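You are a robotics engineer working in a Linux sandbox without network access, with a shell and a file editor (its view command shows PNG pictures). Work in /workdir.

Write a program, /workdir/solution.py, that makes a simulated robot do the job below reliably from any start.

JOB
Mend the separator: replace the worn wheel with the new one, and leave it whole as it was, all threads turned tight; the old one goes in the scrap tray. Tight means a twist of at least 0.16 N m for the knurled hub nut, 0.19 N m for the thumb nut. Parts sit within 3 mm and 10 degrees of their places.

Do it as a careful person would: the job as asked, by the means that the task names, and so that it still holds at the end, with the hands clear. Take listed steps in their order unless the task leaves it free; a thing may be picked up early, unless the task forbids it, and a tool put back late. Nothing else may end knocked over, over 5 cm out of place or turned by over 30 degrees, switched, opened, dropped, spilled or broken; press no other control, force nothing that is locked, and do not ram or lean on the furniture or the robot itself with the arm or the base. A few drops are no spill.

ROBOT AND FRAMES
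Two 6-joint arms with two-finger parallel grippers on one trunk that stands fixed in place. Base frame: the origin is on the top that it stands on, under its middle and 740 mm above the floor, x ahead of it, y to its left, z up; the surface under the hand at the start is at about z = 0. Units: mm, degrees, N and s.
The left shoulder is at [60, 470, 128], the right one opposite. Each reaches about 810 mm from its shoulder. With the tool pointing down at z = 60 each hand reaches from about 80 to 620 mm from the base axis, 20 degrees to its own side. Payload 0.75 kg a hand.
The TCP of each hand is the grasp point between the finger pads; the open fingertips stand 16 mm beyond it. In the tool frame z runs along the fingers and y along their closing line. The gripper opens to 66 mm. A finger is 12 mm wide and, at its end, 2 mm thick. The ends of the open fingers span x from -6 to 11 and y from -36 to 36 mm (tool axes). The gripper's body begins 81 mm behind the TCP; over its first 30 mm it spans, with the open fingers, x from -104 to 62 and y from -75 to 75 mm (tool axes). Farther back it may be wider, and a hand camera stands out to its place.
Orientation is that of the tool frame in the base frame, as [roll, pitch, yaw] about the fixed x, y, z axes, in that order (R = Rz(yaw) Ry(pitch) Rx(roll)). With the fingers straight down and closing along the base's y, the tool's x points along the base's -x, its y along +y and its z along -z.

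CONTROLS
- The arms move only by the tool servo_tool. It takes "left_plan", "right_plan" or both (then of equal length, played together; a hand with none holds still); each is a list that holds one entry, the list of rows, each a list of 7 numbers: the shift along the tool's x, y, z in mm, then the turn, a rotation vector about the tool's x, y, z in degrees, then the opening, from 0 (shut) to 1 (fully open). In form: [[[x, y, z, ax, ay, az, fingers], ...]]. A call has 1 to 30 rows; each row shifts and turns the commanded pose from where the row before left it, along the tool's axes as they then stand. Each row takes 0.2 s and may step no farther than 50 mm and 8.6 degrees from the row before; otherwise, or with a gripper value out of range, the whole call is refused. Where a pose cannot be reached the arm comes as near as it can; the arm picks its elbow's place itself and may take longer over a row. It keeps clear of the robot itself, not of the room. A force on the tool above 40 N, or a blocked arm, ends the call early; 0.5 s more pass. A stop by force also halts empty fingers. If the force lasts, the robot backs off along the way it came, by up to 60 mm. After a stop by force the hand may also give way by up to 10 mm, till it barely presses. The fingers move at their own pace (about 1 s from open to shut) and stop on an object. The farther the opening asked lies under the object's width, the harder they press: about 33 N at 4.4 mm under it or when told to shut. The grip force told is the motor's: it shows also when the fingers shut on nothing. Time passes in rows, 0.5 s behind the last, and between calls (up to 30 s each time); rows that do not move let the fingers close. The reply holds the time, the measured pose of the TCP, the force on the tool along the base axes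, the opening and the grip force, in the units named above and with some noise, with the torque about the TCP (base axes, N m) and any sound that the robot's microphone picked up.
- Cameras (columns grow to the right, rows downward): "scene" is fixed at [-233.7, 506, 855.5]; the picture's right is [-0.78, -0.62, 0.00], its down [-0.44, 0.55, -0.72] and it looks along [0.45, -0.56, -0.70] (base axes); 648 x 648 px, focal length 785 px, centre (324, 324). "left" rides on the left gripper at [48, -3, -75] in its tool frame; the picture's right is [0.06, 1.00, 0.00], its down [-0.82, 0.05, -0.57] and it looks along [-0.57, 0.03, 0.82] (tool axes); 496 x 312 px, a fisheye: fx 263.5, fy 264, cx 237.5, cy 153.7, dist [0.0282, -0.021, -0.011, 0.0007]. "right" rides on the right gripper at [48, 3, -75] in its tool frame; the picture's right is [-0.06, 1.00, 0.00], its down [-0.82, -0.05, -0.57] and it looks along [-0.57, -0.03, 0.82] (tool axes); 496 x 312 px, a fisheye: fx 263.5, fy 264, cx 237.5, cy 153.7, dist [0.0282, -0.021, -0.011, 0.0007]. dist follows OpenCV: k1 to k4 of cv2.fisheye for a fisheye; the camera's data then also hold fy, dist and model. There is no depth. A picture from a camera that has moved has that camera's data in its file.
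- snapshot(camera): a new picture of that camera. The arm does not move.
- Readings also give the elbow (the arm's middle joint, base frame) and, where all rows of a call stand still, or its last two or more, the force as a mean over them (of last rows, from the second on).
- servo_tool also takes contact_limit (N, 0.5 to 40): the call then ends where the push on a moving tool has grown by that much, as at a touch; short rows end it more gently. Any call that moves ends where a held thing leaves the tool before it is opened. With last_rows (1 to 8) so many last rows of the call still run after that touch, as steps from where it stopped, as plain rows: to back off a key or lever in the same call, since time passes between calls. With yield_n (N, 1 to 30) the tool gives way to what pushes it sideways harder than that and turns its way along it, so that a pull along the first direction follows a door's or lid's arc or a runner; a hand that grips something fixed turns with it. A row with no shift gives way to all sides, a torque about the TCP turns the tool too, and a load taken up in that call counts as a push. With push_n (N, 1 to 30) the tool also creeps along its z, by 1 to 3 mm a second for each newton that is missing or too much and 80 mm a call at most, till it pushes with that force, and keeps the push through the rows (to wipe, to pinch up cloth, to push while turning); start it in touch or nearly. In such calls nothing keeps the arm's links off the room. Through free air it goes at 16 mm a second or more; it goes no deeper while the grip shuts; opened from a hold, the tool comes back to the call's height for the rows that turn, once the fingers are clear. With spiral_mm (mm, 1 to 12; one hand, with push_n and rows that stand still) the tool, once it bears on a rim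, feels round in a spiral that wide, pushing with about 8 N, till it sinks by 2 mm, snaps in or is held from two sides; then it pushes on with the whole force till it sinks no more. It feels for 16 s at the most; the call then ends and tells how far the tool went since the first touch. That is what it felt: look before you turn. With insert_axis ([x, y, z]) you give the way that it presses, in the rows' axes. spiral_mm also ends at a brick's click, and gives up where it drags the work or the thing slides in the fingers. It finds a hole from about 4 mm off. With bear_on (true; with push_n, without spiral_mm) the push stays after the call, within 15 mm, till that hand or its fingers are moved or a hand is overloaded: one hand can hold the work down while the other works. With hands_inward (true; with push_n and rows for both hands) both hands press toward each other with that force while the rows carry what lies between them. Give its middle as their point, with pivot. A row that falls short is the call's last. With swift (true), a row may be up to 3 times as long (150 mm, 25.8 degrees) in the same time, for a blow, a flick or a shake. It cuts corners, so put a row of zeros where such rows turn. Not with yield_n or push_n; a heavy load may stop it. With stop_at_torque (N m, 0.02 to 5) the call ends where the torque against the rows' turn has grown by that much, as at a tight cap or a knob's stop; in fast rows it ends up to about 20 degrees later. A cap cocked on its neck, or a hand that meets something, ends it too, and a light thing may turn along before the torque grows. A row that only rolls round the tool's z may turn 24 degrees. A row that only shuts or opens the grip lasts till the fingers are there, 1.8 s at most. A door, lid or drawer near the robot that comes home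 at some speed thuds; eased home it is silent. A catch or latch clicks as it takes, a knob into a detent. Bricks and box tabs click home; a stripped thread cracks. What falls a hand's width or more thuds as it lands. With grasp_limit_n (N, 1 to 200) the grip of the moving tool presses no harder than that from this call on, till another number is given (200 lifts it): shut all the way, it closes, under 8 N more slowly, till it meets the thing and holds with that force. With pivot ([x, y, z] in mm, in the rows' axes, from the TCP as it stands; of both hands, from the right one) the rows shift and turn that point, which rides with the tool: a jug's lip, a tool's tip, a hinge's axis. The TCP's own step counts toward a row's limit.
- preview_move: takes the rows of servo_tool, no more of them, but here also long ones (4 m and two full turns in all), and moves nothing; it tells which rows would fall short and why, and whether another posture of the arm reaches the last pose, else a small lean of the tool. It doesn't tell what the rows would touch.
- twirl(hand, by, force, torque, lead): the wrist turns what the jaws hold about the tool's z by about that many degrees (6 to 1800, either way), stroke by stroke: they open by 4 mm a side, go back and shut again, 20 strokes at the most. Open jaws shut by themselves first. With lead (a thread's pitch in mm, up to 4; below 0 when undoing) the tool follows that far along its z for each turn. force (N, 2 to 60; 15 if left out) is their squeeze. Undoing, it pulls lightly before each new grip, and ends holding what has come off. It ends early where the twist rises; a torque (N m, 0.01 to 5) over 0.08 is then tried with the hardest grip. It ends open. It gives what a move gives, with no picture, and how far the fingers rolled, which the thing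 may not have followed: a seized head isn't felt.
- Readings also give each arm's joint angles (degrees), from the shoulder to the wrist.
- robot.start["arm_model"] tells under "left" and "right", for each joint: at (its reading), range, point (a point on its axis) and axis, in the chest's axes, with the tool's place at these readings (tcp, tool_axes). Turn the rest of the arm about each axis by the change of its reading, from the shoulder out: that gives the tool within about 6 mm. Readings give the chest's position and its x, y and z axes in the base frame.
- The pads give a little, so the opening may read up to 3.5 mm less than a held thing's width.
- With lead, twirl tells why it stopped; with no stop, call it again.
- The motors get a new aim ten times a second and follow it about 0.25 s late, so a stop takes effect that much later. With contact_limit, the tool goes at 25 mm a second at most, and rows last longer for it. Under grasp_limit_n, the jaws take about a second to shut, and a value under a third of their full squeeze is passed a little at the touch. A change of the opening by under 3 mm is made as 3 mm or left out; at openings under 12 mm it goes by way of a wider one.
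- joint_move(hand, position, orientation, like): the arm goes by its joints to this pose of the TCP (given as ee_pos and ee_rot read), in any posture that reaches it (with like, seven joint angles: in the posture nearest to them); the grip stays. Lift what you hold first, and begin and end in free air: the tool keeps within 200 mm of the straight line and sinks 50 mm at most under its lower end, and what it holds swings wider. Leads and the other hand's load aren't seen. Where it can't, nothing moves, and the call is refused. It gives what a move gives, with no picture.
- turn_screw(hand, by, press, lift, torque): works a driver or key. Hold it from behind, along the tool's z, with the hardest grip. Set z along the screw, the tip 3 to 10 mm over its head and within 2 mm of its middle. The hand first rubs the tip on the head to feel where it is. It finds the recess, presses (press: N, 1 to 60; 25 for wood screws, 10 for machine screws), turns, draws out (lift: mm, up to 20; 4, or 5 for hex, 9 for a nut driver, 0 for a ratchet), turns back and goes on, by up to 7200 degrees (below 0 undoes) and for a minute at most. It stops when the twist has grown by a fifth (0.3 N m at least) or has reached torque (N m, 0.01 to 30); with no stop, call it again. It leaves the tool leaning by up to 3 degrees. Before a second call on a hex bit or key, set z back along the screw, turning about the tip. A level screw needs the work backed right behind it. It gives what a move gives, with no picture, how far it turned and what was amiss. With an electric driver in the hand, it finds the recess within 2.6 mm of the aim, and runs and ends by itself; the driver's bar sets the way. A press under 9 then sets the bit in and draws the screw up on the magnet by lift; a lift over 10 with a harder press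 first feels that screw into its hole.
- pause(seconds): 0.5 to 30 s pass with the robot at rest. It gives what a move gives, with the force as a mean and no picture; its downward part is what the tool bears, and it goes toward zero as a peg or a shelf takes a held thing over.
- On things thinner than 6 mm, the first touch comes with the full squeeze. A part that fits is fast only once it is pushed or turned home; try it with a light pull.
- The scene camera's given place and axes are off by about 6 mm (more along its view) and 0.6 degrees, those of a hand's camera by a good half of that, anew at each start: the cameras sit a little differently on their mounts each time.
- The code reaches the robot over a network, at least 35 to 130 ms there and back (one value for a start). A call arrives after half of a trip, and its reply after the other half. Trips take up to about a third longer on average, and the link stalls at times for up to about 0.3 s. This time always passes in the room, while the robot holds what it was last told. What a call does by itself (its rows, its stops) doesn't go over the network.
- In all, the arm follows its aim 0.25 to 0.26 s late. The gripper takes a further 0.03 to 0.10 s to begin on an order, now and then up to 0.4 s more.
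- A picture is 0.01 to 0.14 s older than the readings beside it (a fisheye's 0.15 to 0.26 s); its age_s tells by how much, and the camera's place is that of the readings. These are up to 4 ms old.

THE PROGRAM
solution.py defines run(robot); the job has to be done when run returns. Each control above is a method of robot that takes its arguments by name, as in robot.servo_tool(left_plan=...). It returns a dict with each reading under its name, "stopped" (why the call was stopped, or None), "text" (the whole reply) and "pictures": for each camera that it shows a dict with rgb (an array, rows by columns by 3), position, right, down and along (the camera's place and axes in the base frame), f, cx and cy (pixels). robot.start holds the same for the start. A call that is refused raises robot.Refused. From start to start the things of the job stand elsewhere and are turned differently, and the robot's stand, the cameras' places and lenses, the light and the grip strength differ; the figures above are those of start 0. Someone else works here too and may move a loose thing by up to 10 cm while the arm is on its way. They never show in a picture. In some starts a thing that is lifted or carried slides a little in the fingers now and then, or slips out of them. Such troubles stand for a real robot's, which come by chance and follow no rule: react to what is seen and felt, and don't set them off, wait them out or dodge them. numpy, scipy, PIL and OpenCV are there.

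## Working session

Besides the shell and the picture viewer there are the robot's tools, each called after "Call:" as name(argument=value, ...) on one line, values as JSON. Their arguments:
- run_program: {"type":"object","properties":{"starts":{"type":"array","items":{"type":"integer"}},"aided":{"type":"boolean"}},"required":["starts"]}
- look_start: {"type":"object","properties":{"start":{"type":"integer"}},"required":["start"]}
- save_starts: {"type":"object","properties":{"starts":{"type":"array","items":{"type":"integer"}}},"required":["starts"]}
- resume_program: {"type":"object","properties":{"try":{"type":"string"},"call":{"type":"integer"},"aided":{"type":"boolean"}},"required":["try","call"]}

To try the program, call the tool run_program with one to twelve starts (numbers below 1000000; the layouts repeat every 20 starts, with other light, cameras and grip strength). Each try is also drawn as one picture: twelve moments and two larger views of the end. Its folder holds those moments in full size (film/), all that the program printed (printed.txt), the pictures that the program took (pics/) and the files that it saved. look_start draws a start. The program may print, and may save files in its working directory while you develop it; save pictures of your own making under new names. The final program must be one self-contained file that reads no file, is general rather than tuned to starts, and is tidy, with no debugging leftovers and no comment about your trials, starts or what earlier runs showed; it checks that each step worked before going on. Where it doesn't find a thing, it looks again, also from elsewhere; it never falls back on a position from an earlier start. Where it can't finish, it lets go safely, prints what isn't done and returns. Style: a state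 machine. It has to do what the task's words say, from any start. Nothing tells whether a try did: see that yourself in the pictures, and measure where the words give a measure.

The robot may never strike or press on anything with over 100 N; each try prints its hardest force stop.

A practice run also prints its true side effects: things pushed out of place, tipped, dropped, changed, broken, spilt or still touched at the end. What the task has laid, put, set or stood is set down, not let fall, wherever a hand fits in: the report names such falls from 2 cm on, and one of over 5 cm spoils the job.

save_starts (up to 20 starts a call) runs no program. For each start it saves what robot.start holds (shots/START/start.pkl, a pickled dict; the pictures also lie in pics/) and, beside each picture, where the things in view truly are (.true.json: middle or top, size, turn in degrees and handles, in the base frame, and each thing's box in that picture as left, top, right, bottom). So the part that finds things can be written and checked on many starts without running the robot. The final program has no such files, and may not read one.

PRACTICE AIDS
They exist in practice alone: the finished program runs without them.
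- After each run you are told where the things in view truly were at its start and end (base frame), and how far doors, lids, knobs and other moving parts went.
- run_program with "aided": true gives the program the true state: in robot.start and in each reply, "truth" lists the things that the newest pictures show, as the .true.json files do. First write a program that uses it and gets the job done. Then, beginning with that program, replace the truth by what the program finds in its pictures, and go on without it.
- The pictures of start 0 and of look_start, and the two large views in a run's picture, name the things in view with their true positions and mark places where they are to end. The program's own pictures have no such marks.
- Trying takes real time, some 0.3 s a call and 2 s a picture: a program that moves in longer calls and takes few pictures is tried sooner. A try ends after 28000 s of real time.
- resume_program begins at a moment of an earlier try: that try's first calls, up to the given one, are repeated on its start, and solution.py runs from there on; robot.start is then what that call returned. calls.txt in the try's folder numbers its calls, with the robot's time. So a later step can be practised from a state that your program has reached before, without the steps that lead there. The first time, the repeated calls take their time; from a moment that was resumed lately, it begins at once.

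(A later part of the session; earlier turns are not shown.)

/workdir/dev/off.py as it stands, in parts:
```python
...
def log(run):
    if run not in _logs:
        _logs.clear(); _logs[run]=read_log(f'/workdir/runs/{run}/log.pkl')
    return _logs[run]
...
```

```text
truly, at the start (base frame, mm): new wheel middle [243.0, 193.0, 11.0], turned -20.0 degrees; wheel guard middle [230.0, 60.0, 125.0], turned -90.0 degrees; thumb nut middle [230.0, 112.0, 125.0], turned -90.0 degrees; thumb nut middle [230.0, 8.0, 125.0], turned -90.0 degrees; worn wheel middle [230.0, 60.0, 61.0], turned -90.0 degrees; scrap tray top [240.0, 320.0, 3.0], turned -90.0 degrees; scrap tray middle [240.0, 320.0, 15.0], turned -90.0 degrees; grip housing middle [290.0, 730.0, 53.0], turned -90.0 degrees; leaflet middle [507.0, 68.0, 133.0], turned -88.0 degrees; clamp ring middle [185.0, 710.0, 7.0], turned -90.0 degrees
truly, at the end (base frame, mm): new wheel middle [230.0, 60.0, 61.0], turned -90.0 degrees; wheel guard middle [230.0, 59.0, 124.0], turned -90.0 degrees; thumb nut middle [230.0, 112.0, 125.0], turned 146.0 degrees; thumb nut middle [230.0, 8.0, 125.0], turned 102.0 degrees; worn wheel middle [237.0, 319.0, 15.0], turned -30.0 degrees; scrap tray top [240.0, 320.0, 3.0], turned -90.0 degrees; scrap tray middle [240.0, 320.0, 15.0], turned -90.0 degrees; grip housing middle [290.0, 730.0, 53.0], turned -90.0 degrees; clamp ring middle [185.0, 710.0, 7.0], turned -90.0 degrees; leaflet middle [507.0, 68.0, 133.0], turned -88.0 degrees
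122.,140.2] w -48 op 24.8 F [-3.4,4.4,0.5] Mz 0.11
   roll -5 [482] tcp [237.5,122.,140.2] w -54 op 24.8 F [-2.2,2.8,-0.4] Mz 0.01
   roll -6 [483] tcp [237.4,122.1,140.1] w -60 op 24.8 F [-3.1,2.1,0.3] Mz 0.06
   roll -6 [484] tcp [237.3,122.1,140.2] w -65 op 24.8 F [-3.1,3.6,-0.1] Mz 0.09
   roll -6 [485] tcp [237.2,122.2,139.9] w -71 op 24.8 F [-3.1,4.,0.] Mz 0.11
   roll -5 [486] tcp [237.2,122.2,139.9] w -76 op 24.8 F [-3.3,2.7,-0.2] Mz 0.07
   roll -6 [487] tcp [237.1,122.3,139.9] w -82 op 24.8 F [-3.,4.,-0.1] Mz 0.09
   roll -6 [488] tcp [237.,122.4,139.8] w -88 op 24.8 F [-2.2,4.4,-0.4] Mz 0.07
   roll -6 [489] tcp [236.9,122.5,139.8] w -94 op 24.8 F [-3.,4.,-0.3] Mz 0.10
   roll -6 [490] tcp [237.,122.6,139.8] w -100 op 24.8 F [-1.6,3.1,-0.1] Mz 0.12
   roll -5 [491] tcp [236.9,122.7,139.8] w -104 op 24.8 F [-3.,4.1,-0.2] Mz 0.19
   roll -3 [492] tcp [236.9,122.7,139.8] w -108 op 24.8 F [-1.7,2.9,-0.1] Mz 0.16
   roll -4 [493] tcp [236.9,122.9,140.] w -112 op 24.8 F [-3.1,4.,0.] Mz 0.18
   roll -4 [494] tcp [236.9,122.9,140.] w -115 op 24.8 F [-3.4,5.2,-0.6] Mz 0.29
   roll -2 [495] tcp [236.9,123.,140.] w -117 op 24.8 F [-3.4,3.7,-1.] Mz 0.24
   roll -2 [496] tcp [237.1,123.,140.] w -119 op 24.8 F [-3.1,4.3,0.] Mz 0.26
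   roll -2 [497] tcp [237.4,122.8,140.] w -121 op 24.8 F [-2.4,3.5,0.5] Mz 0.20
   roll -3 [498] tcp [237.8,122.9,140.] w -124 op 24.5 F [-0.7,1.2,0.4] Mz 0.24
   roll -2 [499] tcp [238.4,122.8,140.] w -126 op 24.5 F [-2.5,3.2,-0.4] Mz 0.02
   roll -6 [500] tcp [238.9,122.6,140.1] w -132 op 24.1 F [-2.2,2.2,0.3] Mz 0.29
   roll -2 [501] tcp [239.1,122.4,140.2] w -134 op 24.1 F [-0.8,1.2,-0.1] Mz 0.28
   roll -2 [502] tcp [239.3,122.4,140.2] w -136 op 24.1 F [-1.3,1.5,-0.6] Mz 0.28
== check_seated [left thumb nut] call 504 t 1032 cpu 72
   seated left thumb nut -> -0.12779487935739553 T[230.,112.]z117y146t0 T[230.,8.]z117y102t0 sup 0.95 d[-0.,0.2,-0.1,-0.2,0.2,-0.]
== inspect [left thumb nut] call 505 t 1032 cpu 72
   sight [508] left scrap tray -> [240.7,332.5,1.3,1.9,0.] T[240.,320.]z0y-90t0 sup 0.92 d[-0.3,-0.6,-0.6,-0.1,-0.4,0.6] | col[41.3,11.9]
   sight [508] left worn wheel -> [238.2,331.2,3.4,60.8,0.] T[237.,319.]z4y-30t0 sup 0.89 d[0.4,0.8,-0.7,-0.1,0.,0.] | col[47.,67.5]
   note worn wheel scrapped
== finish [left thumb nut] call 508 t 1044 cpu 73
The separator is mended.
drags [3.,3.,0.,0.,6.,-2.,-2.,0.,0.,3.,1.,-2.,1.,1.,-1.,1.,5.,-1.,3.,5.,2.,3.,3.,-0.,4.,1.,4.,-1.,-0.,1.,3.,6.,4.,3.,-0.,3.,-1.,-2.] END t 1049.4 cpu 74

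start 16: the program ran to its end; ended at 1246 s after 569 calls; force stops 0; side effects: none; picture: runs/012_start16/film.png
truly, at the start (base frame, mm): new wheel middle [156.0, -88.0, 11.0], turned 31.0 degrees; spacer collar middle [230.0, 60.0, 78.0], turned -90.0 degrees; wheel guard middle [230.0, 60.0, 125.0], turned -90.0 degrees; knurled hub nut middle [230.0, 60.0, 91.0], turned -90.0 degrees; thumb nut middle [230.0, 112.0, 125.0], turned -90.0 degrees; thumb nut middle [230.0, 8.0, 125.0], turned -90.0 degrees; worn wheel middle [230.0, 60.0, 61.0], turned -90.0 degrees; scrap tray top [240.0, 320.0, 3.0], turned -90.0 degrees; leaflet middle [493.0, 149.0, 133.0], turned -82.0 degrees; scrap tray middle [240.0, 320.0, 15.0], turned -90.0 degrees
truly, at the end (base frame, mm): new wheel middle [230.0, 60.0, 61.0], turned -90.0 degrees; spacer collar middle [230.0, 60.0, 78.0], turned -90.0 degrees; wheel guard middle [248.0, 63.0, 125.0], turned -71.0 degrees; knurled hub nut middle [230.0, 60.0, 91.0], turned 24.0 degrees; thumb nut middle [230.0, 112.0, 125.0], turned 145.0 degrees; thumb nut middle [230.0, 8.0, 125.0], turned 158.0 degrees; worn wheel middle [241.0, 317.0, 15.0], turned -30.0 degrees; scrap tray top [240.0, 320.0, 3.0], turned -90.0 degrees; scrap tray middle [240.0, 320.0, 15.0], turned -90.0 degrees; grip housing middle [290.0, 730.0, 53.0], turned -90.0 degrees; leaflet middle [493.0, 149.0, 133.0], turned -82.0 degrees; clamp ring middle [185.0, 710.0, 7.0], turned -90.0 degrees
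p 24.1 F [-0.5,-0.5,7.] Mz 0.03
== screw_down [left thumb nut] call 519 t 1146 cpu 137
   shut [525] tcp [235.5,111.,145.7] w 164 op 24.6 F [-0.4,0.6,0.] Mz 0.02 sq 11.9
   roll -330 [526] tcp [236.,111.4,146.] w -165 op 24.6 F [0.3,0.2,-0.4] Mz 0.06
   shut [530] tcp [235.4,112.5,142.9] w 165 op 24.6 F [0.2,-2.7,1.] Mz -0.06 sq 12.6
   roll -330 [531] tcp [235.3,112.4,142.6] w -165 op 24.6 F [0.1,-1.6,-0.1] Mz 0.07
   shut [535] tcp [235.3,111.7,143.1] w 165 op 24.6 F [-1.3,-0.4,0.1] Mz -0.05 sq 12.8
   roll -330 [536] tcp [235.4,111.9,142.7] w -165 op 24.6 F [-0.9,-1.6,-0.5] Mz 0.03
   shut [540] tcp [235.6,110.8,142.2] w 164 op 24.6 F [-0.1,-1.1,1.1] Mz 0.03 sq 11.2
   roll -330 [541] tcp [236.2,111.4,141.7] w -165 op 24.6 F [0.,-4.4,0.6] Mz 0.04
   shut [544] tcp [235.4,112.6,141.5] w 164 op 24.6 F [0.,-1.2,0.8] Mz -0.02 sq 12.8
   roll -330 [545] tcp [235.4,112.5,141.2] w -165 op 24.6 F [0.9,-0.9,0.] Mz 0.05
   shut [550] tcp [235.3,112.,140.9] w 164 op 24.6 F [-0.6,1.,-0.1] Mz 0.02 sq 11.7
   roll -330 [551] tcp [235.3,112.1,140.6] w -31 op 24.9 F [0.6,0.7,-0.6] Mz -0.25 STOP
   shut [555] tcp [236.2,110.2,139.3] w 0 op 24.4 F [1.1,-2.5,2.8] Mz -0.05 sq 33.9
   roll -6 [556] tcp [236.2,109.8,139.3] w -5 op 24.4 F [0.2,-2.2,3.8] Mz 0.17
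   roll -4 [557] tcp [236.,109.6,139.1] w -9 op 24.4 F [-0.6,-2.2,4.5] Mz 0.23
   roll -2 [558] tcp [235.9,109.5,139.1] w -11 op 24.4 F [-0.3,-2.,4.4] Mz 0.26
   roll -2 [559] tcp [235.8,109.4,139.1] w -12 op 24.4 F [-0.1,-2.9,1.8] Mz 0.26
   roll -2 [560] tcp [235.7,109.6,139.2] w -15 op 24.4 F [0.8,-2.8,3.8] Mz 0.27
   roll -2 [561] tcp [235.6,109.5,139.1] w -16 op 24.4 F [-0.4,-4.,2.2] Mz 0.34
   roll -2 [562] tcp [235.5,109.7,139.1] w -18 op 24.4 F [-0.2,-2.5,3.2] Mz 0.42
== check_seated [left thumb nut] call 564 t 1236 cpu 137
   seated left thumb nut -> -2.4956711795064024 T[230.,112.]z117y145t0 T[230.,8.]z117y158t0 sup 0.96 d[-0.3,-0.1,-2.5,-0.3,-1.,0.]
== inspect [left thumb nut] call 565 t 1236 cpu 137
   sight [567] left scrap tray -> [248.1,321.8,0.4,-0.7,0.] T[240.,320.]z0y-90t0 sup 0.87 d[2.7,0.2,-1.2,-0.,-1.3,0.2] | col[40.1,9.2]
   sight [567] left worn wheel -> [248.8,319.,3.9,59.1,0.] T[241.,317.]z4y-30t0 sup 0.83 d[0.6,0.5,-0.1,-0.1,-0.3,-0.] | col[47.3,65.9]
   note worn wheel scrapped
== finish [left thumb nut] call 567 t 1241 cpu 138
The separator is mended.
drags [3.,4.,3.,1.,0.,2.,4.,0.,2.,2.,0.,4.,2.,3.,1.,5.,4.,2.,-0.,3.,1.,1.,3.,-1.,1.,-3.,1.,7.,3.,1.,-2.,2.,1.,2.,4.,-1.] END t 1246.0 cpu 138

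start 18: the program ran to its end; ended at 1111 s after 525 calls; force stops 0; side effects: none; picture: runs/012_start18/film.png
truly, at the start (base frame, mm): new wheel middle [174.0, 68.0, 11.0], turned 54.0 degrees; spacer collar middle [330.0, 60.0, 78.0], turned -90.0 degrees; wheel guard middle [330.0, 60.0, 125.0], turned -90.0 degrees; knurled hub nut middle [330.0, 60.0, 91.0], turned -90.0 degrees; thumb nut middle [330.0, 112.0, 125.0], turned -90.0 degrees; thumb nut middle [330.0, 8.0, 125.0], turned -90.0 degrees; worn wheel middle [330.0, 60.0, 61.0], turned -90.0 degrees; scrap tray top [340.0, 320.0, 3.0], turned -90.0 degrees; scrap tray middle [340.0, 320.0, 15.0], turned -90.0 degrees; grip housing middle [390.0, 730.0, 53.0], turned -90.0 degrees
truly, at the end (base frame, mm): new wheel middle [330.0, 60.0, 61.0], turned -91.0 degrees; spacer collar middle [330.0, 60.0, 78.0], turned -69.0 degrees; wheel guard middle [330.0, 59.0, 124.0], turned -90.0 degrees; knurled hub nut middle [330.0, 60.0, 91.0], turned -171.0 degrees; thumb nut middle [330.0, 112.0, 125.0], turned 128.0 degrees; thumb nut middle [330.0, 8.0, 125.0], turned 91.0 degrees; worn wheel middle [336.0, 318.0, 15.0], turned -24.0 degrees; scrap tray top [340.0, 320.0, 3.0], turned -90.0 degrees; scrap tray middle [340.0, 320.0, 15.0], turned -90.0 degrees; clamp ring middle [285.0, 710.0, 7.0], turned -90.0 degrees; grip housing middle [390.0, 730.0, 53.0], turned -90.0 degrees
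[0.7,1.8,10.1] Mz 0.01
== screw_down [left thumb nut] call 476 t 1016 cpu 100
   shut [481] tcp [336.,108.2,144.5] w 164 op 24.4 F [-1.7,2.7,0.7] Mz -0.04 sq 11.3
   roll -330 [482] tcp [336.,108.3,143.7] w -166 op 24.4 F [-1.2,2.3,0.4] Mz 0.01
   shut [489] tcp [335.5,110.,142.5] w 163 op 24.8 F [1.5,-1.2,0.5] Mz 0.00 sq 12.8
   roll -330 [490] tcp [334.6,109.5,142.] w -166 op 24.8 F [-0.9,-0.4,0.4] Mz 0.03
   shut [494] tcp [336.,108.3,143.8] w 165 op 24.4 F [-0.8,0.4,0.] Mz -0.06 sq 11.6
   roll -330 [495] tcp [336.,108.4,143.2] w -165 op 24.4 F [-1.4,-0.1,-0.3] Mz 0.03
   shut [499] tcp [336.1,108.3,140.7] w 165 op 24.4 F [1.3,-2.8,-0.5] Mz 0.03 sq 12.5
   roll -330 [500] tcp [336.2,108.4,139.9] w -164 op 24.4 F [2.1,-3.1,0.2] Mz 0.05
   shut [503] tcp [335.5,109.3,140.1] w 165 op 24.8 F [0.1,-1.6,-0.2] Mz 0.00 sq 11.5
   roll -330 [504] tcp [335.2,109.,139.8] w -165 op 24.8 F [0.5,-0.3,-0.6] Mz 0.03
   shut [507] tcp [335.6,109.6,139.9] w 165 op 24.8 F [0.2,-1.8,-0.1] Mz -0.04 sq 11.6
   roll -330 [508] tcp [335.9,107.9,139.8] w -26 op 24.8 F [-0.1,-1.2,0.2] Mz -0.20 STOP
   shut [511] tcp [336.8,107.5,139.7] w -0 op 24.4 F [1.2,-1.9,2.1] Mz -0.05 sq 32.8
   roll -6 [512] tcp [336.7,107.4,139.8] w -5 op 24.4 F [-0.4,0.7,0.] Mz 0.20
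   roll -3 [513] tcp [336.7,107.3,139.8] w -8 op 24.4 F [-0.8,-0.6,-0.9] Mz 0.24
   roll -2 [514] tcp [336.6,107.3,139.8] w -10 op 24.4 F [-0.7,0.1,-1.3] Mz 0.28
   roll -2 [515] tcp [336.5,107.3,139.8] w -12 op 24.4 F [-1.1,0.2,-0.1] Mz 0.26
   roll -2 [516] tcp [336.5,107.3,139.8] w -14 op 24.4 F [0.4,-0.2,-0.7] Mz 0.23
   roll -2 [517] tcp [336.5,107.3,139.9] w -16 op 24.4 F [-0.6,-0.9,0.3] Mz 0.33
   roll -2 [518] tcp [336.4,107.3,139.7] w -18 op 24.4 F [0.3,-1.7,3.2] Mz 0.42
== check_seated [left thumb nut] call 520 t 1101 cpu 100
   seated left thumb nut -> -0.8814685608782895 T[330.,112.]z117y128t0 T[330.,8.]z117y91t0 sup 0.96 d[-0.1,-0.3,-0.9,0.3,0.,-0.]
== inspect [left thumb nut] call 521 t 1101 cpu 100
   sight [523] left scrap tray -> [348.9,316.9,2.9,-0.5,0.] T[340.,320.]z0y-90t0 sup 0.89 d[0.3,-0.5,-0.1,-0.,-1.,0.3] | col[44.1,11.2]
   sight [523] left worn wheel -> [345.,315.3,5.5,59.1,0.] T[336.,318.]z4y-24t0 sup 0.94 d[0.3,-0.,0.1,-0.1,-0.2,-0.] | col[51.8,63.]
   note worn wheel scrapped
== finish [left thumb nut] call 523 t 1106 cpu 101
The separator is mended.
drags [0.,3.,3.,-2.,3.,5.,7.,4.,6.,1.,4.,2.,1.,2.,-2.,2.,3.,2.,4.,3.,2.,2.,-0.,3.,4.,3.,6.,2.,-0.,3.,6.,-0.,2.,1.,5.,2.,-1.] END t 1111.1 cpu 102
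```

```bash
cd /workdir; for s in 5 6 16; do echo "#### $s"; awk '/== put_on \[wheel guard/{f=1} f{print; n++} n>22{exit}' runs/012_start$s/printed.txt | cut -c1-230; done; grep -n -i "force\b.*above\|recover" runs/012_start{5,6,16}/printed.txt | cut -c1-200
```

```text
#### 5
== put_on [wheel guard] call 362 t 745 cpu 73
   grip [364] True off [1.3,0.4,30.5] at [233.1,56.8,139.8,-0.6,0.6] T[233.,61.]z138y-90t1 sup 0.90 d[0.1,0.3,-0.1,-0.1,0.2,-0.1] | sup 0.90 d[0.1,0.4,-0.1,-0.2,0.2,-0.1]
   settle [369] err [0.4,0.,0.3,-0.2,0.7,-0.1]
   push 6 {} [370] tcp [231.7,54.7,157.4] w 67 op 16.3 F [1.1,-1.7,-0.6] Mz 0.02 load [229.7,55.1,126.9]
   [371 servo_tool] the left tool went since the first touch: [-0.5, 1.1, -1.4]
   push 8 {'spiral_mm': 3.5} [371] tcp [230.8,56.8,141.5] w 67 op 16.3 F [5.4,-5.4,8.5] Mz -0.23 load [229.4,56.2,111.]
== check_seated [wheel guard] call 373 t 776 cpu 73
   seated wheel guard -> 0.4644382894680774 T[229.,61.]z112y-90t0 sup 1.00 d[0.,0.3,0.5,0.,-0.3,0.1]
== fetch [right thumb nut] call 374 t 776 cpu 73
   sight [376] left right thumb nut -> [186.1,192.4,-0.1,-6.6,0.] T[128.,137.]z0y135t0 T[184.,197.]z0y44t0 sup 0.90 d[0.1,-0.4,-0.3,0.1,-0.2,-0.] | col[45.5,14.8]
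   lower [380] tcp [187.5,186.3,36.9] w 74 op 37.4 F [-1.6,1.1,3.7] Mz -0.09 STOP err [0.8,-6.2,14.5,-2.3,-0.9,-0.2]
fetch: the fingers met something above the right thumb nut
== recover [right thumb nut] call 380 t 786 cpu 74
== find [right thumb nut] call 381 t 789 cpu 74
   likely [383] right thumb nut -> [(np.float64(1.69), '[186.,192.3,-0.1,0.,0.]'), (np.float64(1.53), '[185.7,192.3,17.9,-0.,175.4]'), (np.float64(1.14), '[182.6,197.8,4.3,-58.8,38.]')] T[128.,137.]z0y135t0 T[184.,197.]z0y44t0 
   likely [385] right thumb nut -> [(np.float64(1.68), '[185.8,192.1,-0.1,0.,0.]'), (np.float64(1.49), '[184.8,192.1,19.4,-0.,173.4]'), (np.float64(1.13), '[191.6,190.3,4.,163.9,37.5]')] T[128.,137.]z0y135t0 T[184.,197.]z0y44t0 
== fetch [right thumb nut] call 385 t 811 cpu 94
   sight [387] left right thumb nut -> [186.5,192.3,-0.5,-0.,0.] T[128.,137.]z0y135t0 T[184.,197.]z0y44t0 sup 0.94 d[-0.2,0.2,-0.4,0.2,-0.1,-0.] | col[45.8,13.6]
   lower [392] tcp [186.5,193.9,27.6] w 80 op 37.1 F [-1.,4.2,3.8] Mz 0.07 STOP err [-0.6,1.5,5.6,-0.2,-0.2,-0.1]
fetch: the fingers met something above the right thumb nut
== recover [right thumb nut] call 392 t 823 cpu 94
== find [right thumb nut] call 393 t 826 cpu 94
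   likely [395] right thumb nut -> [(np.float64(1.68), '[186.,192.6,0.1,-0.,0.]'), (np.float64(1.53), '[185.7,192.7,18.4,-0.,175.8]'), (np.float64(1.12), '[188.8,185.8,4.5,111.9,46.2]')] T[128.,137.]z0y135t0 T[184.,197.]z0y44t0 
#### 6
== put_on [wheel guard] call 341 t 690 cpu 57
   grip [344] True off [2.7,0.5,31.9] at [341.3,69.1,143.6,3.8,0.9] T[330.,62.]z142y-87t1 sup 0.90 d[0.7,0.5,0.3,-0.4,0.4,0.3] | sup 0.90 d[0.7,0.4,0.3,-0.3,0.2,0.4]
   settle [350] err [-0.1,-0.2,-2.5,0.1,0.8,-0.1]
   push 6 {} [351] tcp [343.6,66.8,154.7] w 52 op 16.1 F [0.9,-1.4,0.1] Mz -0.03 load [340.9,67.4,122.8]
   [352 servo_tool] the left tool went since the first touch: [0.4, 1.6, -1.3]
   push 8 {'spiral_mm': 3.5} [352] tcp [344.5,68.,143.7] w 49 op 16.5 F [-6.1,-7.5,9.7] Mz 0.19 load [341.8,67.4,111.7]
== check_seated [wheel guard] call 354 t 726 cpu 58
   seated wheel guard -> None T[339.,70.]z109y-78t25 sup 0.03 d[0.,-0.1,0.3,0.2,-0.2,-0.2]
   seated wheel guard -> None T[358.,68.]z70y-60t23 sup 0.08 d[-0.,0.1,0.6,-0.3,-0.,-1.3] | sup 0.11 d[-0.,0.1,-2.3,-0.2,0.4,-2.] | sup 0.06 d[-0.1,0.,-1.4,0.1,0.5,0.2]
== fetch [right thumb nut] call 357 t 728 cpu 58
   sight [359] left right thumb nut -> [296.,206.7,-0.8,-16.4,0.] T[229.,181.]z0y178t0 T[286.,200.]z0y44t0 sup 0.94 d[0.1,0.5,-0.6,0.2,-0.,0.] | col[46.5,11.]
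   lower [361] tcp [296.3,207.9,21.8] w 61 op 37.7 F [0.4,-0.5,0.4] Mz -0.02 err [-0.3,1.1,0.1,0.1,-0.2,-0.2]
   settle [366] err [-0.7,-0.5,0.6,0.4,-0.,-0.1]
   shut [367] tcp [296.4,205.8,22.5] w 62 op 24.8 F [-0.9,0.7,-1.1] Mz 0.00 sq 33.0
== put_on [right thumb nut] call 368 t 742 cpu 59
   grip [370] True off [-0.2,0.1,22.9] at [344.2,13.8,142.,76.8,0.2] T[229.,181.]z0y178t0 T[332.,7.]z141y137t1 sup 0.97 d[-0.1,-0.4,1.2,-1.9,-0.1,-0.] | sup 0.89 d[-0.2,0.4,0.4,-0.4,-0.,-0.]
   settle [372] err [0.1,-0.1,-0.2,-0.2,0.,0.]
   [373 servo_tool] the left tool went since the first touch: [0.0, 0.3, -0.7]
   push 8 {'spiral_mm': 3} [373] tcp [342.6,15.1,145.6] w 164 op 24.8 F [0.7,-2.4,12.5] Mz 0.04 load [342.6,14.5,122.8]
== start_thread [right thumb nut] call 373 t 768 cpu 60
   roll -329 [374] tcp [342.9,15.1,143.9] w -164 op 24.8 F [0.,-0.6,4.7] Mz 0.08
   nudge [0.,0.,4.5] [375] tcp [342.9,15.,143.8] w -164 op 24.8 F [-0.4,-0.3,0.9] Mz 0.03
   nudge [0,0,2] [376] tcp [342.9,15.,143.8] w -164 op 24.8 F [-0.2,-0.4,-0.3] Mz 0.01
#### 16
== put_on [wheel guard] call 373 t 831 cpu 81
   grip [375] True off [3.4,-0.,29.9] at [238.2,63.5,141.7,-0.2,1.] T[233.,63.]z141y-90t1 sup 0.86 d[-1.,0.1,0.7,0.4,-1.3,-0.2] | sup 0.85 d[-0.9,-0.,0.3,0.1,-0.9,-0.2]
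   settle [379] err [-0.3,0.3,0.3,0.9,0.4,0.]
   push 6 {} [380] tcp [241.2,57.1,159.3] w 67 op 16.5 F [0.4,-0.8,0.7] Mz 0.00 load [237.1,57.1,129.5]
   [381 servo_tool] stopped in row 2 (left hand): it sank and bears again, or is held from two sides; the commanded pose is now the measured one
   push 8 {'spiral_mm': 3.5} [381] tcp [239.,60.9,140.9] w 67 op 16.5 F [0.1,-0.3,-0.8] Mz -0.03 load [235.1,60.4,111.1] STOP
== check_seated [wheel guard] call 383 t 851 cpu 82
   seated wheel guard -> -0.31052894890706284 T[230.,61.]z112y-90t0 sup 1.00 d[-0.6,1.3,-0.3,0.,-1.6,0.2]
== fetch [right thumb nut] call 384 t 851 cpu 82
   sight [386] left right thumb nut -> [154.4,179.1,-1.9,37.8,0.] T[110.,118.]z0y136t0 T[148.,179.]z0y91t0 sup 0.83 d[-0.3,-0.2,-1.1,0.1,-0.1,0.] | col[46.,11.9]
   lower [391] tcp [155.1,176.9,31.2] w 110 op 37.4 F [-1.,2.6,5.5] Mz 0.02 STOP err [0.3,-2.6,10.6,-1.5,-0.5,0.1]
fetch: the fingers met something above the right thumb nut
== recover [right thumb nut] call 391 t 863 cpu 83
== find [right thumb nut] call 392 t 866 cpu 83
   likely [394] right thumb nut -> [(np.float64(1.63), '[157.4,178.4,-0.5,0.,0.]'), (np.float64(1.49), '[157.4,178.5,16.9,-0.,175.4]'), (np.float64(1.03), '[160.9,172.3,3.6,124.6,39.5]')] T[110.,118.]z0y136t0 T[148.,179.]z0y91t0 
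   likely [396] right thumb nut -> [(np.float64(1.67), '[156.3,178.7,-0.7,0.,0.]'), (np.float64(1.42), '[155.9,178.8,17.6,0.,173.4]'), (np.float64(1.2), '[160.5,176.9,2.6,151.4,26.8]')] T[110.,118.]z0y136t0 T[148.,179.]z0y91t0 
== fetch [right thumb nut] call 396 t 886 cpu 99
   sight [398] left right thumb nut -> [154.3,179.4,-2.,0.,0.] T[110.,118.]z0y136t0 T[148.,179.]z0y91t0 sup 0.83 d[-0.,0.7,-1.2,0.1,0.,0.] | col[46.2,12.6]
   lower [402] tcp [155.8,173.,32.6] w 102 op 37.1 F [-0.2,2.4,3.3] Mz 0.00 STOP err [0.9,-6.7,12.1,-2.4,-0.8,-0.3]
fetch: the fingers met something above the right thumb nut
== recover [right thumb nut] call 402 t 898 cpu 100
== find [right thumb nut] call 403 t 902 cpu 100
   likely [405] right thumb nut -> [(np.float64(1.61), '[157.8,178.4,-0.5,0.,0.]'), (np.float64(1.34), '[157.8,178.4,17.1,-0.,176.]'), (np.float64(1.21), '[162.,175.9,2.9,148.7,27.9]')] T[110.,118.]z0y136t0 T[148.,179.]z0y91t0 
runs/012_start5/printed.txt:231:== recover [right thumb nut] call 380 t 786 cpu 74
runs/012_start5/printed.txt:239:== recover [right thumb nut] call 392 t 823 cpu 94
runs/012_start5/printed.txt:265:== recover [right thumb nut] call 422 t 899 cpu 113
runs/012_start6/printed.txt:186:== recover [hub nut] call 293 t 595 cpu 55
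runs/012_start16/printed.txt:232:== recover [right thumb nut] call 391 t 863 cpu 83
runs/012_start16/printed.txt:240:== recover [right thumb nut] call 402 t 898 cpu 100
runs/012_start16/printed.txt:248:== recover [right thumb nut] call 413 t 933 cpu 116
```

```bash
cd /workdir; grep -v "^ \|^==\|^drags" runs/012_start*/printed.txt | cut -c1-220 | sed 's/runs.012_//;s/.printed.txt//' | uniq -c; grep -h "^   \[" runs/012_start*/printed.txt | cut -c1-200 | sed 's/\[[0-9]* /[/; s/[0-9.-]\+/N/g' | sort | uniq -c | sort -rn | head -20
```

```text
      4 start0:fetch: the fingers met something above the left thumb nut
      1 start0:Not done: the left thumb nut isn't on its seat.
      1 start1:put_on: the spacer collar stops above its seat
      1 start1:The separator is mended.
      1 start11:The separator is mended.
      1 start13:park: the right hand can't reach [247.  -6. 185.]
      1 start13:park: the right hand can't reach [123. 138. 185.]
      4 start13:unscrew: the right hand can't reach [117. 126. 220.]
      1 start13:finish: the right hand can't reach [117. 126. 220.]
      1 start13:Not done: the worn wheel isn't in the scrap tray; the new wheel isn't on its seat; the hub nut hasn't been turned tight; the right thumb nut hasn't been turned tight; the left thumb nut hasn'
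      1 start15:The separator is mended.
      3 start16:fetch: the fingers met something above the right thumb nut
      1 start16:The separator is mended.
      1 start18:fetch: the fingers met something above the left thumb nut
      1 start18:put_on: the left thumb nut has slipped out of the fingers
      1 start18:The separator is mended.
      1 start2:put_on: the new wheel has slipped out of the fingers
      2 start2:the spacer collar sits badly in the fingers
      4 start2:fetch: the fingers met something above the left thumb nut
      1 start2:Not done: the left thumb nut isn't on its seat.
      4 start3:fetch: the fingers met something above the left thumb nut
      1 start3:Not done: the left thumb nut isn't on its seat.
      2 start5:fetch: the fingers met something above the right thumb nut
      1 start5:screw_down: stopped in row 10 (left hand): the force on the tool passed its limit at 51 N (the readings are from after the stop); the commanded pose is now the measured one
      1 start5:The separator is mended.
      1 start6:screw_down: stopped in row 14 (left hand): the force on the tool passed its limit at 46 N (the readings are from after the stop); the commanded pose is now the measured one
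      1 start6:The separator is mended.
      4 start9:park: there is no clear way to [296. 205.  40.]
      1 start9:finish: there is no clear way to [296. 205.  40.]
      1 start9:Not done: the worn wheel isn't in the scrap tray; the new wheel isn't on its seat; the hub nut hasn't been turned tight; the right thumb nut isn't on its seat; the left thumb nut isn't on its 
     36    [servo_tool] the left tool went since the first touch: [N, N, N]
     22    [servo_tool] stopped in row N (left hand): it sank and bears again, or is held from two sides; the commanded pose is now the measured one
      2    [servo_tool] stopped in row N (left hand): the held thing left the tool; the commanded pose is now the measured one
      2    [servo_tool] stopped in row N (left hand): the force on the tool passed its limit at N N (the readings are from after the stop); the commanded pose is now the measured one
```

```bash
cd /workdir; cat > /tmp/t5.py <<'EOF'
from off import *
for run in ['012_start5','012_start6','012_start16']:
    L=log(run); last=None; print(run)
    for n,(name,kw,r) in enumerate(L):
        for t in r.get('truth') or []:
            if t['name']=='wheel guard' and n>330:
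                k=(t['centre'],t['yaw'],t['tilt'],t['foot_top_z'])
                if k!=last: print('  ',n,name,k)
                last=k
EOF
dev/py /tmp/t5.py; sed -n 252,290p runs/012_start5/printed.txt | cut -c1-200
```

```text
012_start5
   331 servo_tool ([69.0, 180.0, 13.0], -135.0, 0, [0.0, 25.0])
   361 servo_tool ([70.0, 181.0, 13.0], -135.0, 0, [0.0, 25.0])
   362 servo_tool ([69.0, 181.0, 46.0], -135.0, 0, [33.0, 59.0])
   363 servo_tool ([233.0, 61.0, 152.0], -90.0, 1, [138.0, 165.0])
   365 servo_tool ([233.0, 61.0, 140.0], -90.0, 0, [127.0, 153.0])
   366 servo_tool ([227.0, 59.0, 142.0], -90.0, 2, [129.0, 155.0])
   367 servo_tool ([229.0, 60.0, 141.0], -90.0, 1, [128.0, 154.0])
   368 servo_tool ([229.0, 60.0, 142.0], -90.0, 1, [129.0, 155.0])
   369 servo_tool ([230.0, 60.0, 142.0], -90.0, 1, [129.0, 155.0])
   370 servo_tool ([230.0, 59.0, 139.0], -90.0, 0, [126.0, 152.0])
   371 servo_tool ([229.0, 61.0, 125.0], -90.0, 0, [112.0, 137.0])
   377 servo_tool ([228.0, 61.0, 125.0], -90.0, 8, [109.0, 142.0])
   378 servo_tool ([226.0, 60.0, 129.0], -90.0, 22, [105.0, 153.0])
   379 servo_tool ([226.0, 60.0, 129.0], -90.0, 22, [104.0, 153.0])
   381 servo_tool ([231.0, 59.0, 125.0], -90.0, 0, [112.0, 137.0])
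   388 servo_tool ([228.0, 59.0, 126.0], -90.0, 11, [108.0, 143.0])
   389 servo_tool ([229.0, 59.0, 125.0], -90.0, 6, [110.0, 141.0])
   390 servo_tool ([227.0, 60.0, 128.0], -90.0, 19, [106.0, 150.0])
   391 servo_tool ([226.0, 59.0, 127.0], -90.0, 21, [105.0, 149.0])
   392 servo_tool ([226.0, 59.0, 127.0], -90.0, 22, [105.0, 149.0])
   393 servo_tool ([230.0, 59.0, 125.0], -90.0, 0, [112.0, 137.0])
   401 servo_tool ([245.0, 62.0, 129.0], -77.0, 22, [105.0, 153.0])
   402 servo_tool ([261.0, 70.0, 109.0], -56.0, 23, [69.0, 149.0])
   489 servo_tool ([261.0, 70.0, 110.0], -55.0, 20, [72.0, 147.0])
   490 servo_tool ([258.0, 68.0, 112.0], -59.0, 18, [77.0, 146.0])
   499 servo_tool ([204.0, 67.0, 119.0], -122.0, 11, [93.0, 144.0])
   500 servo_tool ([204.0, 66.0, 113.0], -119.0, 15, [82.0, 144.0])
   501 servo_tool ([202.0, 67.0, 111.0], -121.0, 18, [76.0, 146.0])
   504 servo_tool ([181.0, 93.0, 112.0], -160.0, 16, [82.0, 143.0])
   505 servo_tool ([181.0, 94.0, 112.0], -160.0, 16, [82.0, 143.0])
   509 servo_tool ([181.0, 93.0, 112.0], -160.0, 16, [82.0, 143.0])
   510 servo_tool ([247.0, 162.0, 115.0], 70.0, 12, [88.0, 142.0])
   511 servo_tool ([247.0, 162.0, 115.0], 70.0, 12, [87.0, 142.0])
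   514 servo_tool ([247.0, 162.0, 115.0], 70.0, 12, [88.0, 142.0])
   515 servo_tool ([260.0, 68.0, 117.0], -57.0, 10, [93.0, 141.0])
   520 servo_tool ([249.0, 63.0, 120.0], -71.0, 6, [100.0, 140.0])
   521 servo_tool ([249.0, 63.0, 120.0], -71.0, 6, [99.0, 140.0])
   525 servo_tool ([249.0, 63.0, 120.0], -71.0, 6, [100.0, 140.0])
   526 servo_tool ([248.0, 63.0, 122.0], -71.0, 3, [106.0, 138.0])
   531 servo_tool ([248.0, 63.0, 124.0], -71.0, 0, [112.0, 137.0])
012_start6
   331 servo_tool ([169.0, 2.0, 13.0], 134.0, 0, [0.0, 25.0])
   340 servo_tool ([168.0, 2.0, 13.0], 134.0, 0, [0.0, 25.0])
   341 servo_tool ([169.0, 3.0, 41.0], 134.0, 1, [28.0, 55.0])
   342 servo_tool ([303.0, 52.0, 157.0], -109.0, 1, [144.0, 170.0])
   343 servo_tool ([330.0, 62.0, 155.0], -87.0, 1, [142.0, 168.0])
   345 servo_tool ([332.0, 59.0, 142.0], -89.0, 0, [129.0, 155.0])
   346 servo_tool ([328.0, 60.0, 140.0], -90.0, 1, [126.0, 153.0])
   347 servo_tool ([328.0, 61.0, 140.0], -90.0, 1, [127.0, 154.0])
   348 servo_tool ([329.0, 59.0, 142.0], -90.0, 1, [129.0, 155.0])
   349 servo_tool ([330.0, 59.0, 142.0], -90.0, 0, [129.0, 155.0])
   350 servo_tool ([329.0, 59.0, 139.0], -90.0, 1, [126.0, 152.0])
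   351 servo_tool ([329.0, 60.0, 134.0], -90.0, 1, [121.0, 148.0])
   352 servo_tool ([330.0, 61.0, 125.0], -90.0, 0, [112.0, 137.0])
   353 servo_tool ([331.0, 61.0, 125.0], -90.0, 1, [111.0, 138.0])
   354 servo_tool ([339.0, 70.0, 149.0], -78.0, 25, [109.0, 189.0])
   356 servo_tool ([358.0, 68.0, 110.0], -60.0, 23, [70.0, 150.0])
   452 servo_tool ([358.0, 67.0, 111.0], -60.0, 20, [74.0, 148.0])
   453 servo_tool ([357.0, 67.0, 112.0], -61.0, 17, [78.0, 146.0])
   461 servo_tool ([277.0, 115.0, 111.0], 177.0, 17, [78.0, 144.0])
   462 servo_tool ([277.0, 110.0, 111.0], -178.0, 18, [78.0, 144.0])
   465 servo_tool ([346.0, 162.0, 113.0], 72.0, 14, [84.0, 143.0])
   466 servo_tool ([346.0, 162.0, 113.0], 72.0, 15, [84.0, 143.0])
   471 servo_tool ([367.0, 74.0, 115.0], -46.0, 12, [89.0, 142.0])
   476 servo_tool ([367.0, 74.0, 115.0], -46.0, 12, [89.0, 141.0])
   477 servo_tool ([348.0, 62.0, 118.0], -71.0, 9, [95.0, 140.0])
   483 servo_tool ([348.0, 63.0, 121.0], -71.0, 5, [102.0, 139.0])
   484 servo_tool ([348.0, 63.0, 120.0], -71.0, 5, [102.0, 139.0])
   486 servo_tool ([348.0, 63.0, 121.0], -71.0, 5, [102.0, 139.0])
   487 servo_tool ([348.0, 63.0, 123.0], -71.0, 2, [108.0, 138.0])
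   492 servo_tool ([348.0, 63.0, 124.0], -71.0, 0, [112.0, 137.0])
   498 servo_tool ([348.0, 63.0, 125.0], -71.0, 0, [112.0, 137.0])
   500 servo_tool ([348.0, 63.0, 124.0], -71.0, 0, [112.0, 137.0])
   501 servo_tool ([348.0, 63.0, 125.0], -71.0, 0, [112.0, 137.0])
012_start16
   331 servo_tool ([69.0, 223.0, 13.0], -135.0, 0, [0.0, 25.0])
   372 servo_tool ([69.0, 224.0, 13.0], -135.0, 0, [0.0, 25.0])
   373 servo_tool ([68.0, 223.0, 45.0], -135.0, 0, [32.0, 58.0])
   374 servo_tool ([233.0, 63.0, 155.0], -90.0, 1, [141.0, 169.0])
   376 servo_tool ([231.0, 58.0, 141.0], -90.0, 1, [128.0, 155.0])
   377 servo_tool ([231.0, 59.0, 141.0], -90.0, 2, [126.0, 155.0])
   378 servo_tool ([231.0, 61.0, 141.0], -90.0, 2, [126.0, 156.0])
   379 servo_tool ([231.0, 60.0, 143.0], -90.0, 2, [128.0, 158.0])
   380 servo_tool ([232.0, 57.0, 143.0], -90.0, 1, [129.0, 157.0])
   381 servo_tool ([230.0, 61.0, 125.0], -90.0, 1, [112.0, 137.0])
   382 servo_tool ([230.0, 61.0, 125.0], -90.0, 0, [112.0, 137.0])
   387 servo_tool ([228.0, 61.0, 126.0], -90.0, 10, [109.0, 143.0])
   388 servo_tool ([226.0, 61.0, 129.0], -90.0, 23, [104.0, 155.0])
   389 servo_tool ([225.0, 62.0, 134.0], -91.0, 23, [103.0, 164.0])
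   390 servo_tool ([225.0, 63.0, 138.0], -91.0, 27, [102.0, 174.0])
   391 servo_tool ([225.0, 63.0, 139.0], -91.0, 28, [102.0, 176.0])
   392 servo_tool ([235.0, 61.0, 132.0], -87.0, 11, [107.0, 157.0])
   399 servo_tool ([232.0, 61.0, 133.0], -87.0, 10, [109.0, 158.0])
   400 servo_tool ([230.0, 62.0, 135.0], -85.0, 25, [102.0, 169.0])
   401 servo_tool ([231.0, 62.0, 136.0], -84.0, 26, [102.0, 170.0])
   402 servo_tool ([232.0, 62.0, 136.0], -84.0, 26, [102.0, 170.0])
   403 servo_tool ([239.0, 62.0, 131.0], -83.0, 15, [106.0, 157.0])
   410 servo_tool ([235.0, 62.0, 133.0], -83.0, 9, [109.0, 157.0])
   411 servo_tool ([233.0, 62.0, 137.0], -82.0, 26, [102.0, 171.0])
   412 servo_tool ([233.0, 62.0, 137.0], -82.0, 27, [102.0, 172.0])
   413 servo_tool ([234.0, 63.0, 138.0], -81.0, 26, [102.0, 173.0])
   414 servo_tool ([258.0, 68.0, 110.0], -60.0, 23, [70.0, 149.0])
   512 servo_tool ([258.0, 68.0, 110.0], -59.0, 20, [73.0, 148.0])
   513 servo_tool ([257.0, 67.0, 112.0], -61.0, 18, [77.0, 146.0])
   521 servo_tool ([179.0, 126.0, 111.0], 164.0, 17, [78.0, 144.0])
   522 servo_tool ([179.0, 124.0, 111.0], 167.0, 18, [78.0, 144.0])
   525 servo_tool ([179.0, 123.0, 111.0], 167.0, 18, [78.0, 143.0])
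   526 servo_tool ([257.0, 157.0, 113.0], 58.0, 15, [83.0, 143.0])
   531 servo_tool ([253.0, 64.0, 115.0], -65.0, 12, [89.0, 142.0])
   532 servo_tool ([253.0, 64.0, 115.0], -65.0, 12, [88.0, 142.0])
   536 servo_tool ([248.0, 62.0, 118.0], -71.0, 9, [95.0, 140.0])
   541 servo_tool ([249.0, 63.0, 120.0], -71.0, 5, [101.0, 139.0])
   545 servo_tool ([248.0, 63.0, 123.0], -71.0, 2, [108.0, 138.0])
   551 servo_tool ([248.0, 63.0, 124.0], -71.0, 0, [112.0, 137.0])
   563 servo_tool ([248.0, 63.0, 125.0], -71.0, 0, [112.0, 137.0])
   push 8 {'spiral_mm': 3} [412] tcp [229.2,2.8,144.2] w 165 op 24.8 F [-1.4,-13.,7.2] Mz -0.04 load [229.1,2.7,122.7]
== start_thread [right thumb nut] call 412 t 885 cpu 113
   roll -330 [413] tcp [229.4,3.,143.1] w -165 op 24.8 F [-3.7,-11.3,8.8] Mz 0.05
   nudge [0.,0.,4.5] [414] tcp [229.4,3.,143.1] w -165 op 24.8 F [-1.7,-12.3,1.2] Mz 0.06
   nudge [0,0,2] [415] tcp [229.4,2.9,143.1] w -165 op 24.8 F [-2.8,-13.5,-2.6] Mz 0.05
   nudge [0,0,2] [416] tcp [229.3,2.9,143.1] w -165 op 24.8 F [-2.4,-11.9,-5.] Mz 0.07
   nudge [0,0,2] [417] tcp [229.3,3.,143.2] w -165 op 24.8 F [-1.4,-13.1,-5.2] Mz 0.05
   nudge [0,0,2] [418] tcp [229.3,3.,143.1] w -165 op 24.8 F [-1.9,-13.4,-8.6] Mz 0.03
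   nudge [0,0,2] [419] tcp [229.3,2.9,143.2] w -165 op 24.8 F [-2.9,-12.4,-9.5] Mz 0.05
   nudge [0.,0.,-14.5] [420] tcp [229.3,3.2,143.1] w -165 op 24.8 F [-2.3,-12.7,8.5] Mz 0.07
== screw_down [right thumb nut] call 420 t 895 cpu 113
   [422 servo_tool] stopped in row 10 (left hand): the force on the tool passed its limit at 51 N (the readings are from after the stop); the commanded pose is now the measured one
screw_down: stopped in row 10 (left hand): the force on the tool passed its limit at 51 N (the readings are from after the stop); the commanded pose is now the measured one
== recover [right thumb nut] call 422 t 899 cpu 113
== screw_down [right thumb nut] call 423 t 901 cpu 113
   lower [425] tcp [231.2,4.2,142.7] w 165 op 36.7 F [0.7,-1.3,0.] Mz -0.01 err [2.3,0.3,-1.9,-0.3,-0.1,0.]
   shut [428] tcp [229.3,3.8,144.] w 165 op 25.2 F [-0.3,2.,3.6] Mz 0.06 sq 12.8
   roll -330 [429] tcp [229.,3.7,142.9] w -165 op 25.2 F [-0.1,4.3,-0.3] Mz 0.05
   shut [433] tcp [229.,3.3,145.2] w 165 op 25.2 F [-0.3,1.4,-1.] Mz 0.02 sq 11.5
   roll -330 [434] tcp [229.,3.4,144.6] w -165 op 25.2 F [-0.3,1.5,0.2] Mz 0.06
   shut [438] tcp [229.1,3.9,141.9] w 165 op 25.2 F [0.1,0.7,1.3] Mz -0.02 sq 11.6
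   roll -330 [439] tcp [228.6,3.8,140.8] w -165 op 25.2 F [1.5,0.3,0.5] Mz 0.06
   shut [442] tcp [229.2,4.3,141.9] w 165 op 25.2 F [0.2,0.1,1.5] Mz 0.00 sq 12.8
   roll -330 [443] tcp [228.4,4.1,141.2] w -165 op 25.2 F [-0.3,0.5,3.] Mz 0.04
   shut [446] tcp [228.9,4.1,141.2] w 165 op 25.2 F [0.8,-1.7,0.9] Mz -0.01 sq 13.2
   roll -330 [447] tcp [228.5,3.8,140.5] w -165 op 25.2 F [1.,-1.3,1.2] Mz 0.07
   shut [450] tcp [229.,3.4,141.1] w 165 op 25.2 F [0.,-0.1,-0.7] Mz -0.03 sq 11.8
   roll -330 [451] tcp [228.5,3.8,140.6] w -164 op 24.8 F [0.7,-1.3,-0.5] Mz 0.15
   shut [454] tcp [228.7,4.1,140.1] w -0 op 24.8 F [0.,-0.1,-0.8] Mz -0.07 sq 32.9
   roll -6 [455] tcp [228.8,4.1,140.1] w -5 op 24.8 F [-0.4,-0.9,0.8] Mz 0.23
   roll -2 [456] tcp [228.8,4.1,140.1] w -8 op 24.8 F [-0.5,0.5,-1.7] Mz 0.25
   roll -2 [457] tcp [228.9,4.2,140.1] w -10 op 24.8 F [0.,1.7,-2.4] Mz 0.24
   roll -2 [458] tcp [228.9,4.2,140.1] w -12 op 24.8 F [-1.1,-0.7,-1.7] Mz 0.29
   roll -2 [459] tcp [228.9,4.1,140.1] w -14 op 24.8 F [-0.3,-2.4,0.] Mz 0.28
   roll -2 [460] tcp [229.,4.1,140.2] w -16 op 24.8 F [-1.7,0.8,-3.2] Mz 0.30
   roll -2 [461] tcp [229.,4.2,140.1] w -18 op 24.8 F [-1.1,-0.2,-1.9] Mz 0.31
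   roll -2 [462] tcp [229.1,4.2,140.1] w -20 op 24.8 F [-1.2,0.2,-0.6] Mz 0.30
   roll -2 [463] tcp [229.1,4.2,140.1] w -21 op 24.8 F [0.3,-0.5,-0.1] Mz 0.28
   roll -2 [464] tcp [229.1,4.,140.1] w -24 op 24.8 F [0.3,-1.6,0.5] Mz 0.30
```

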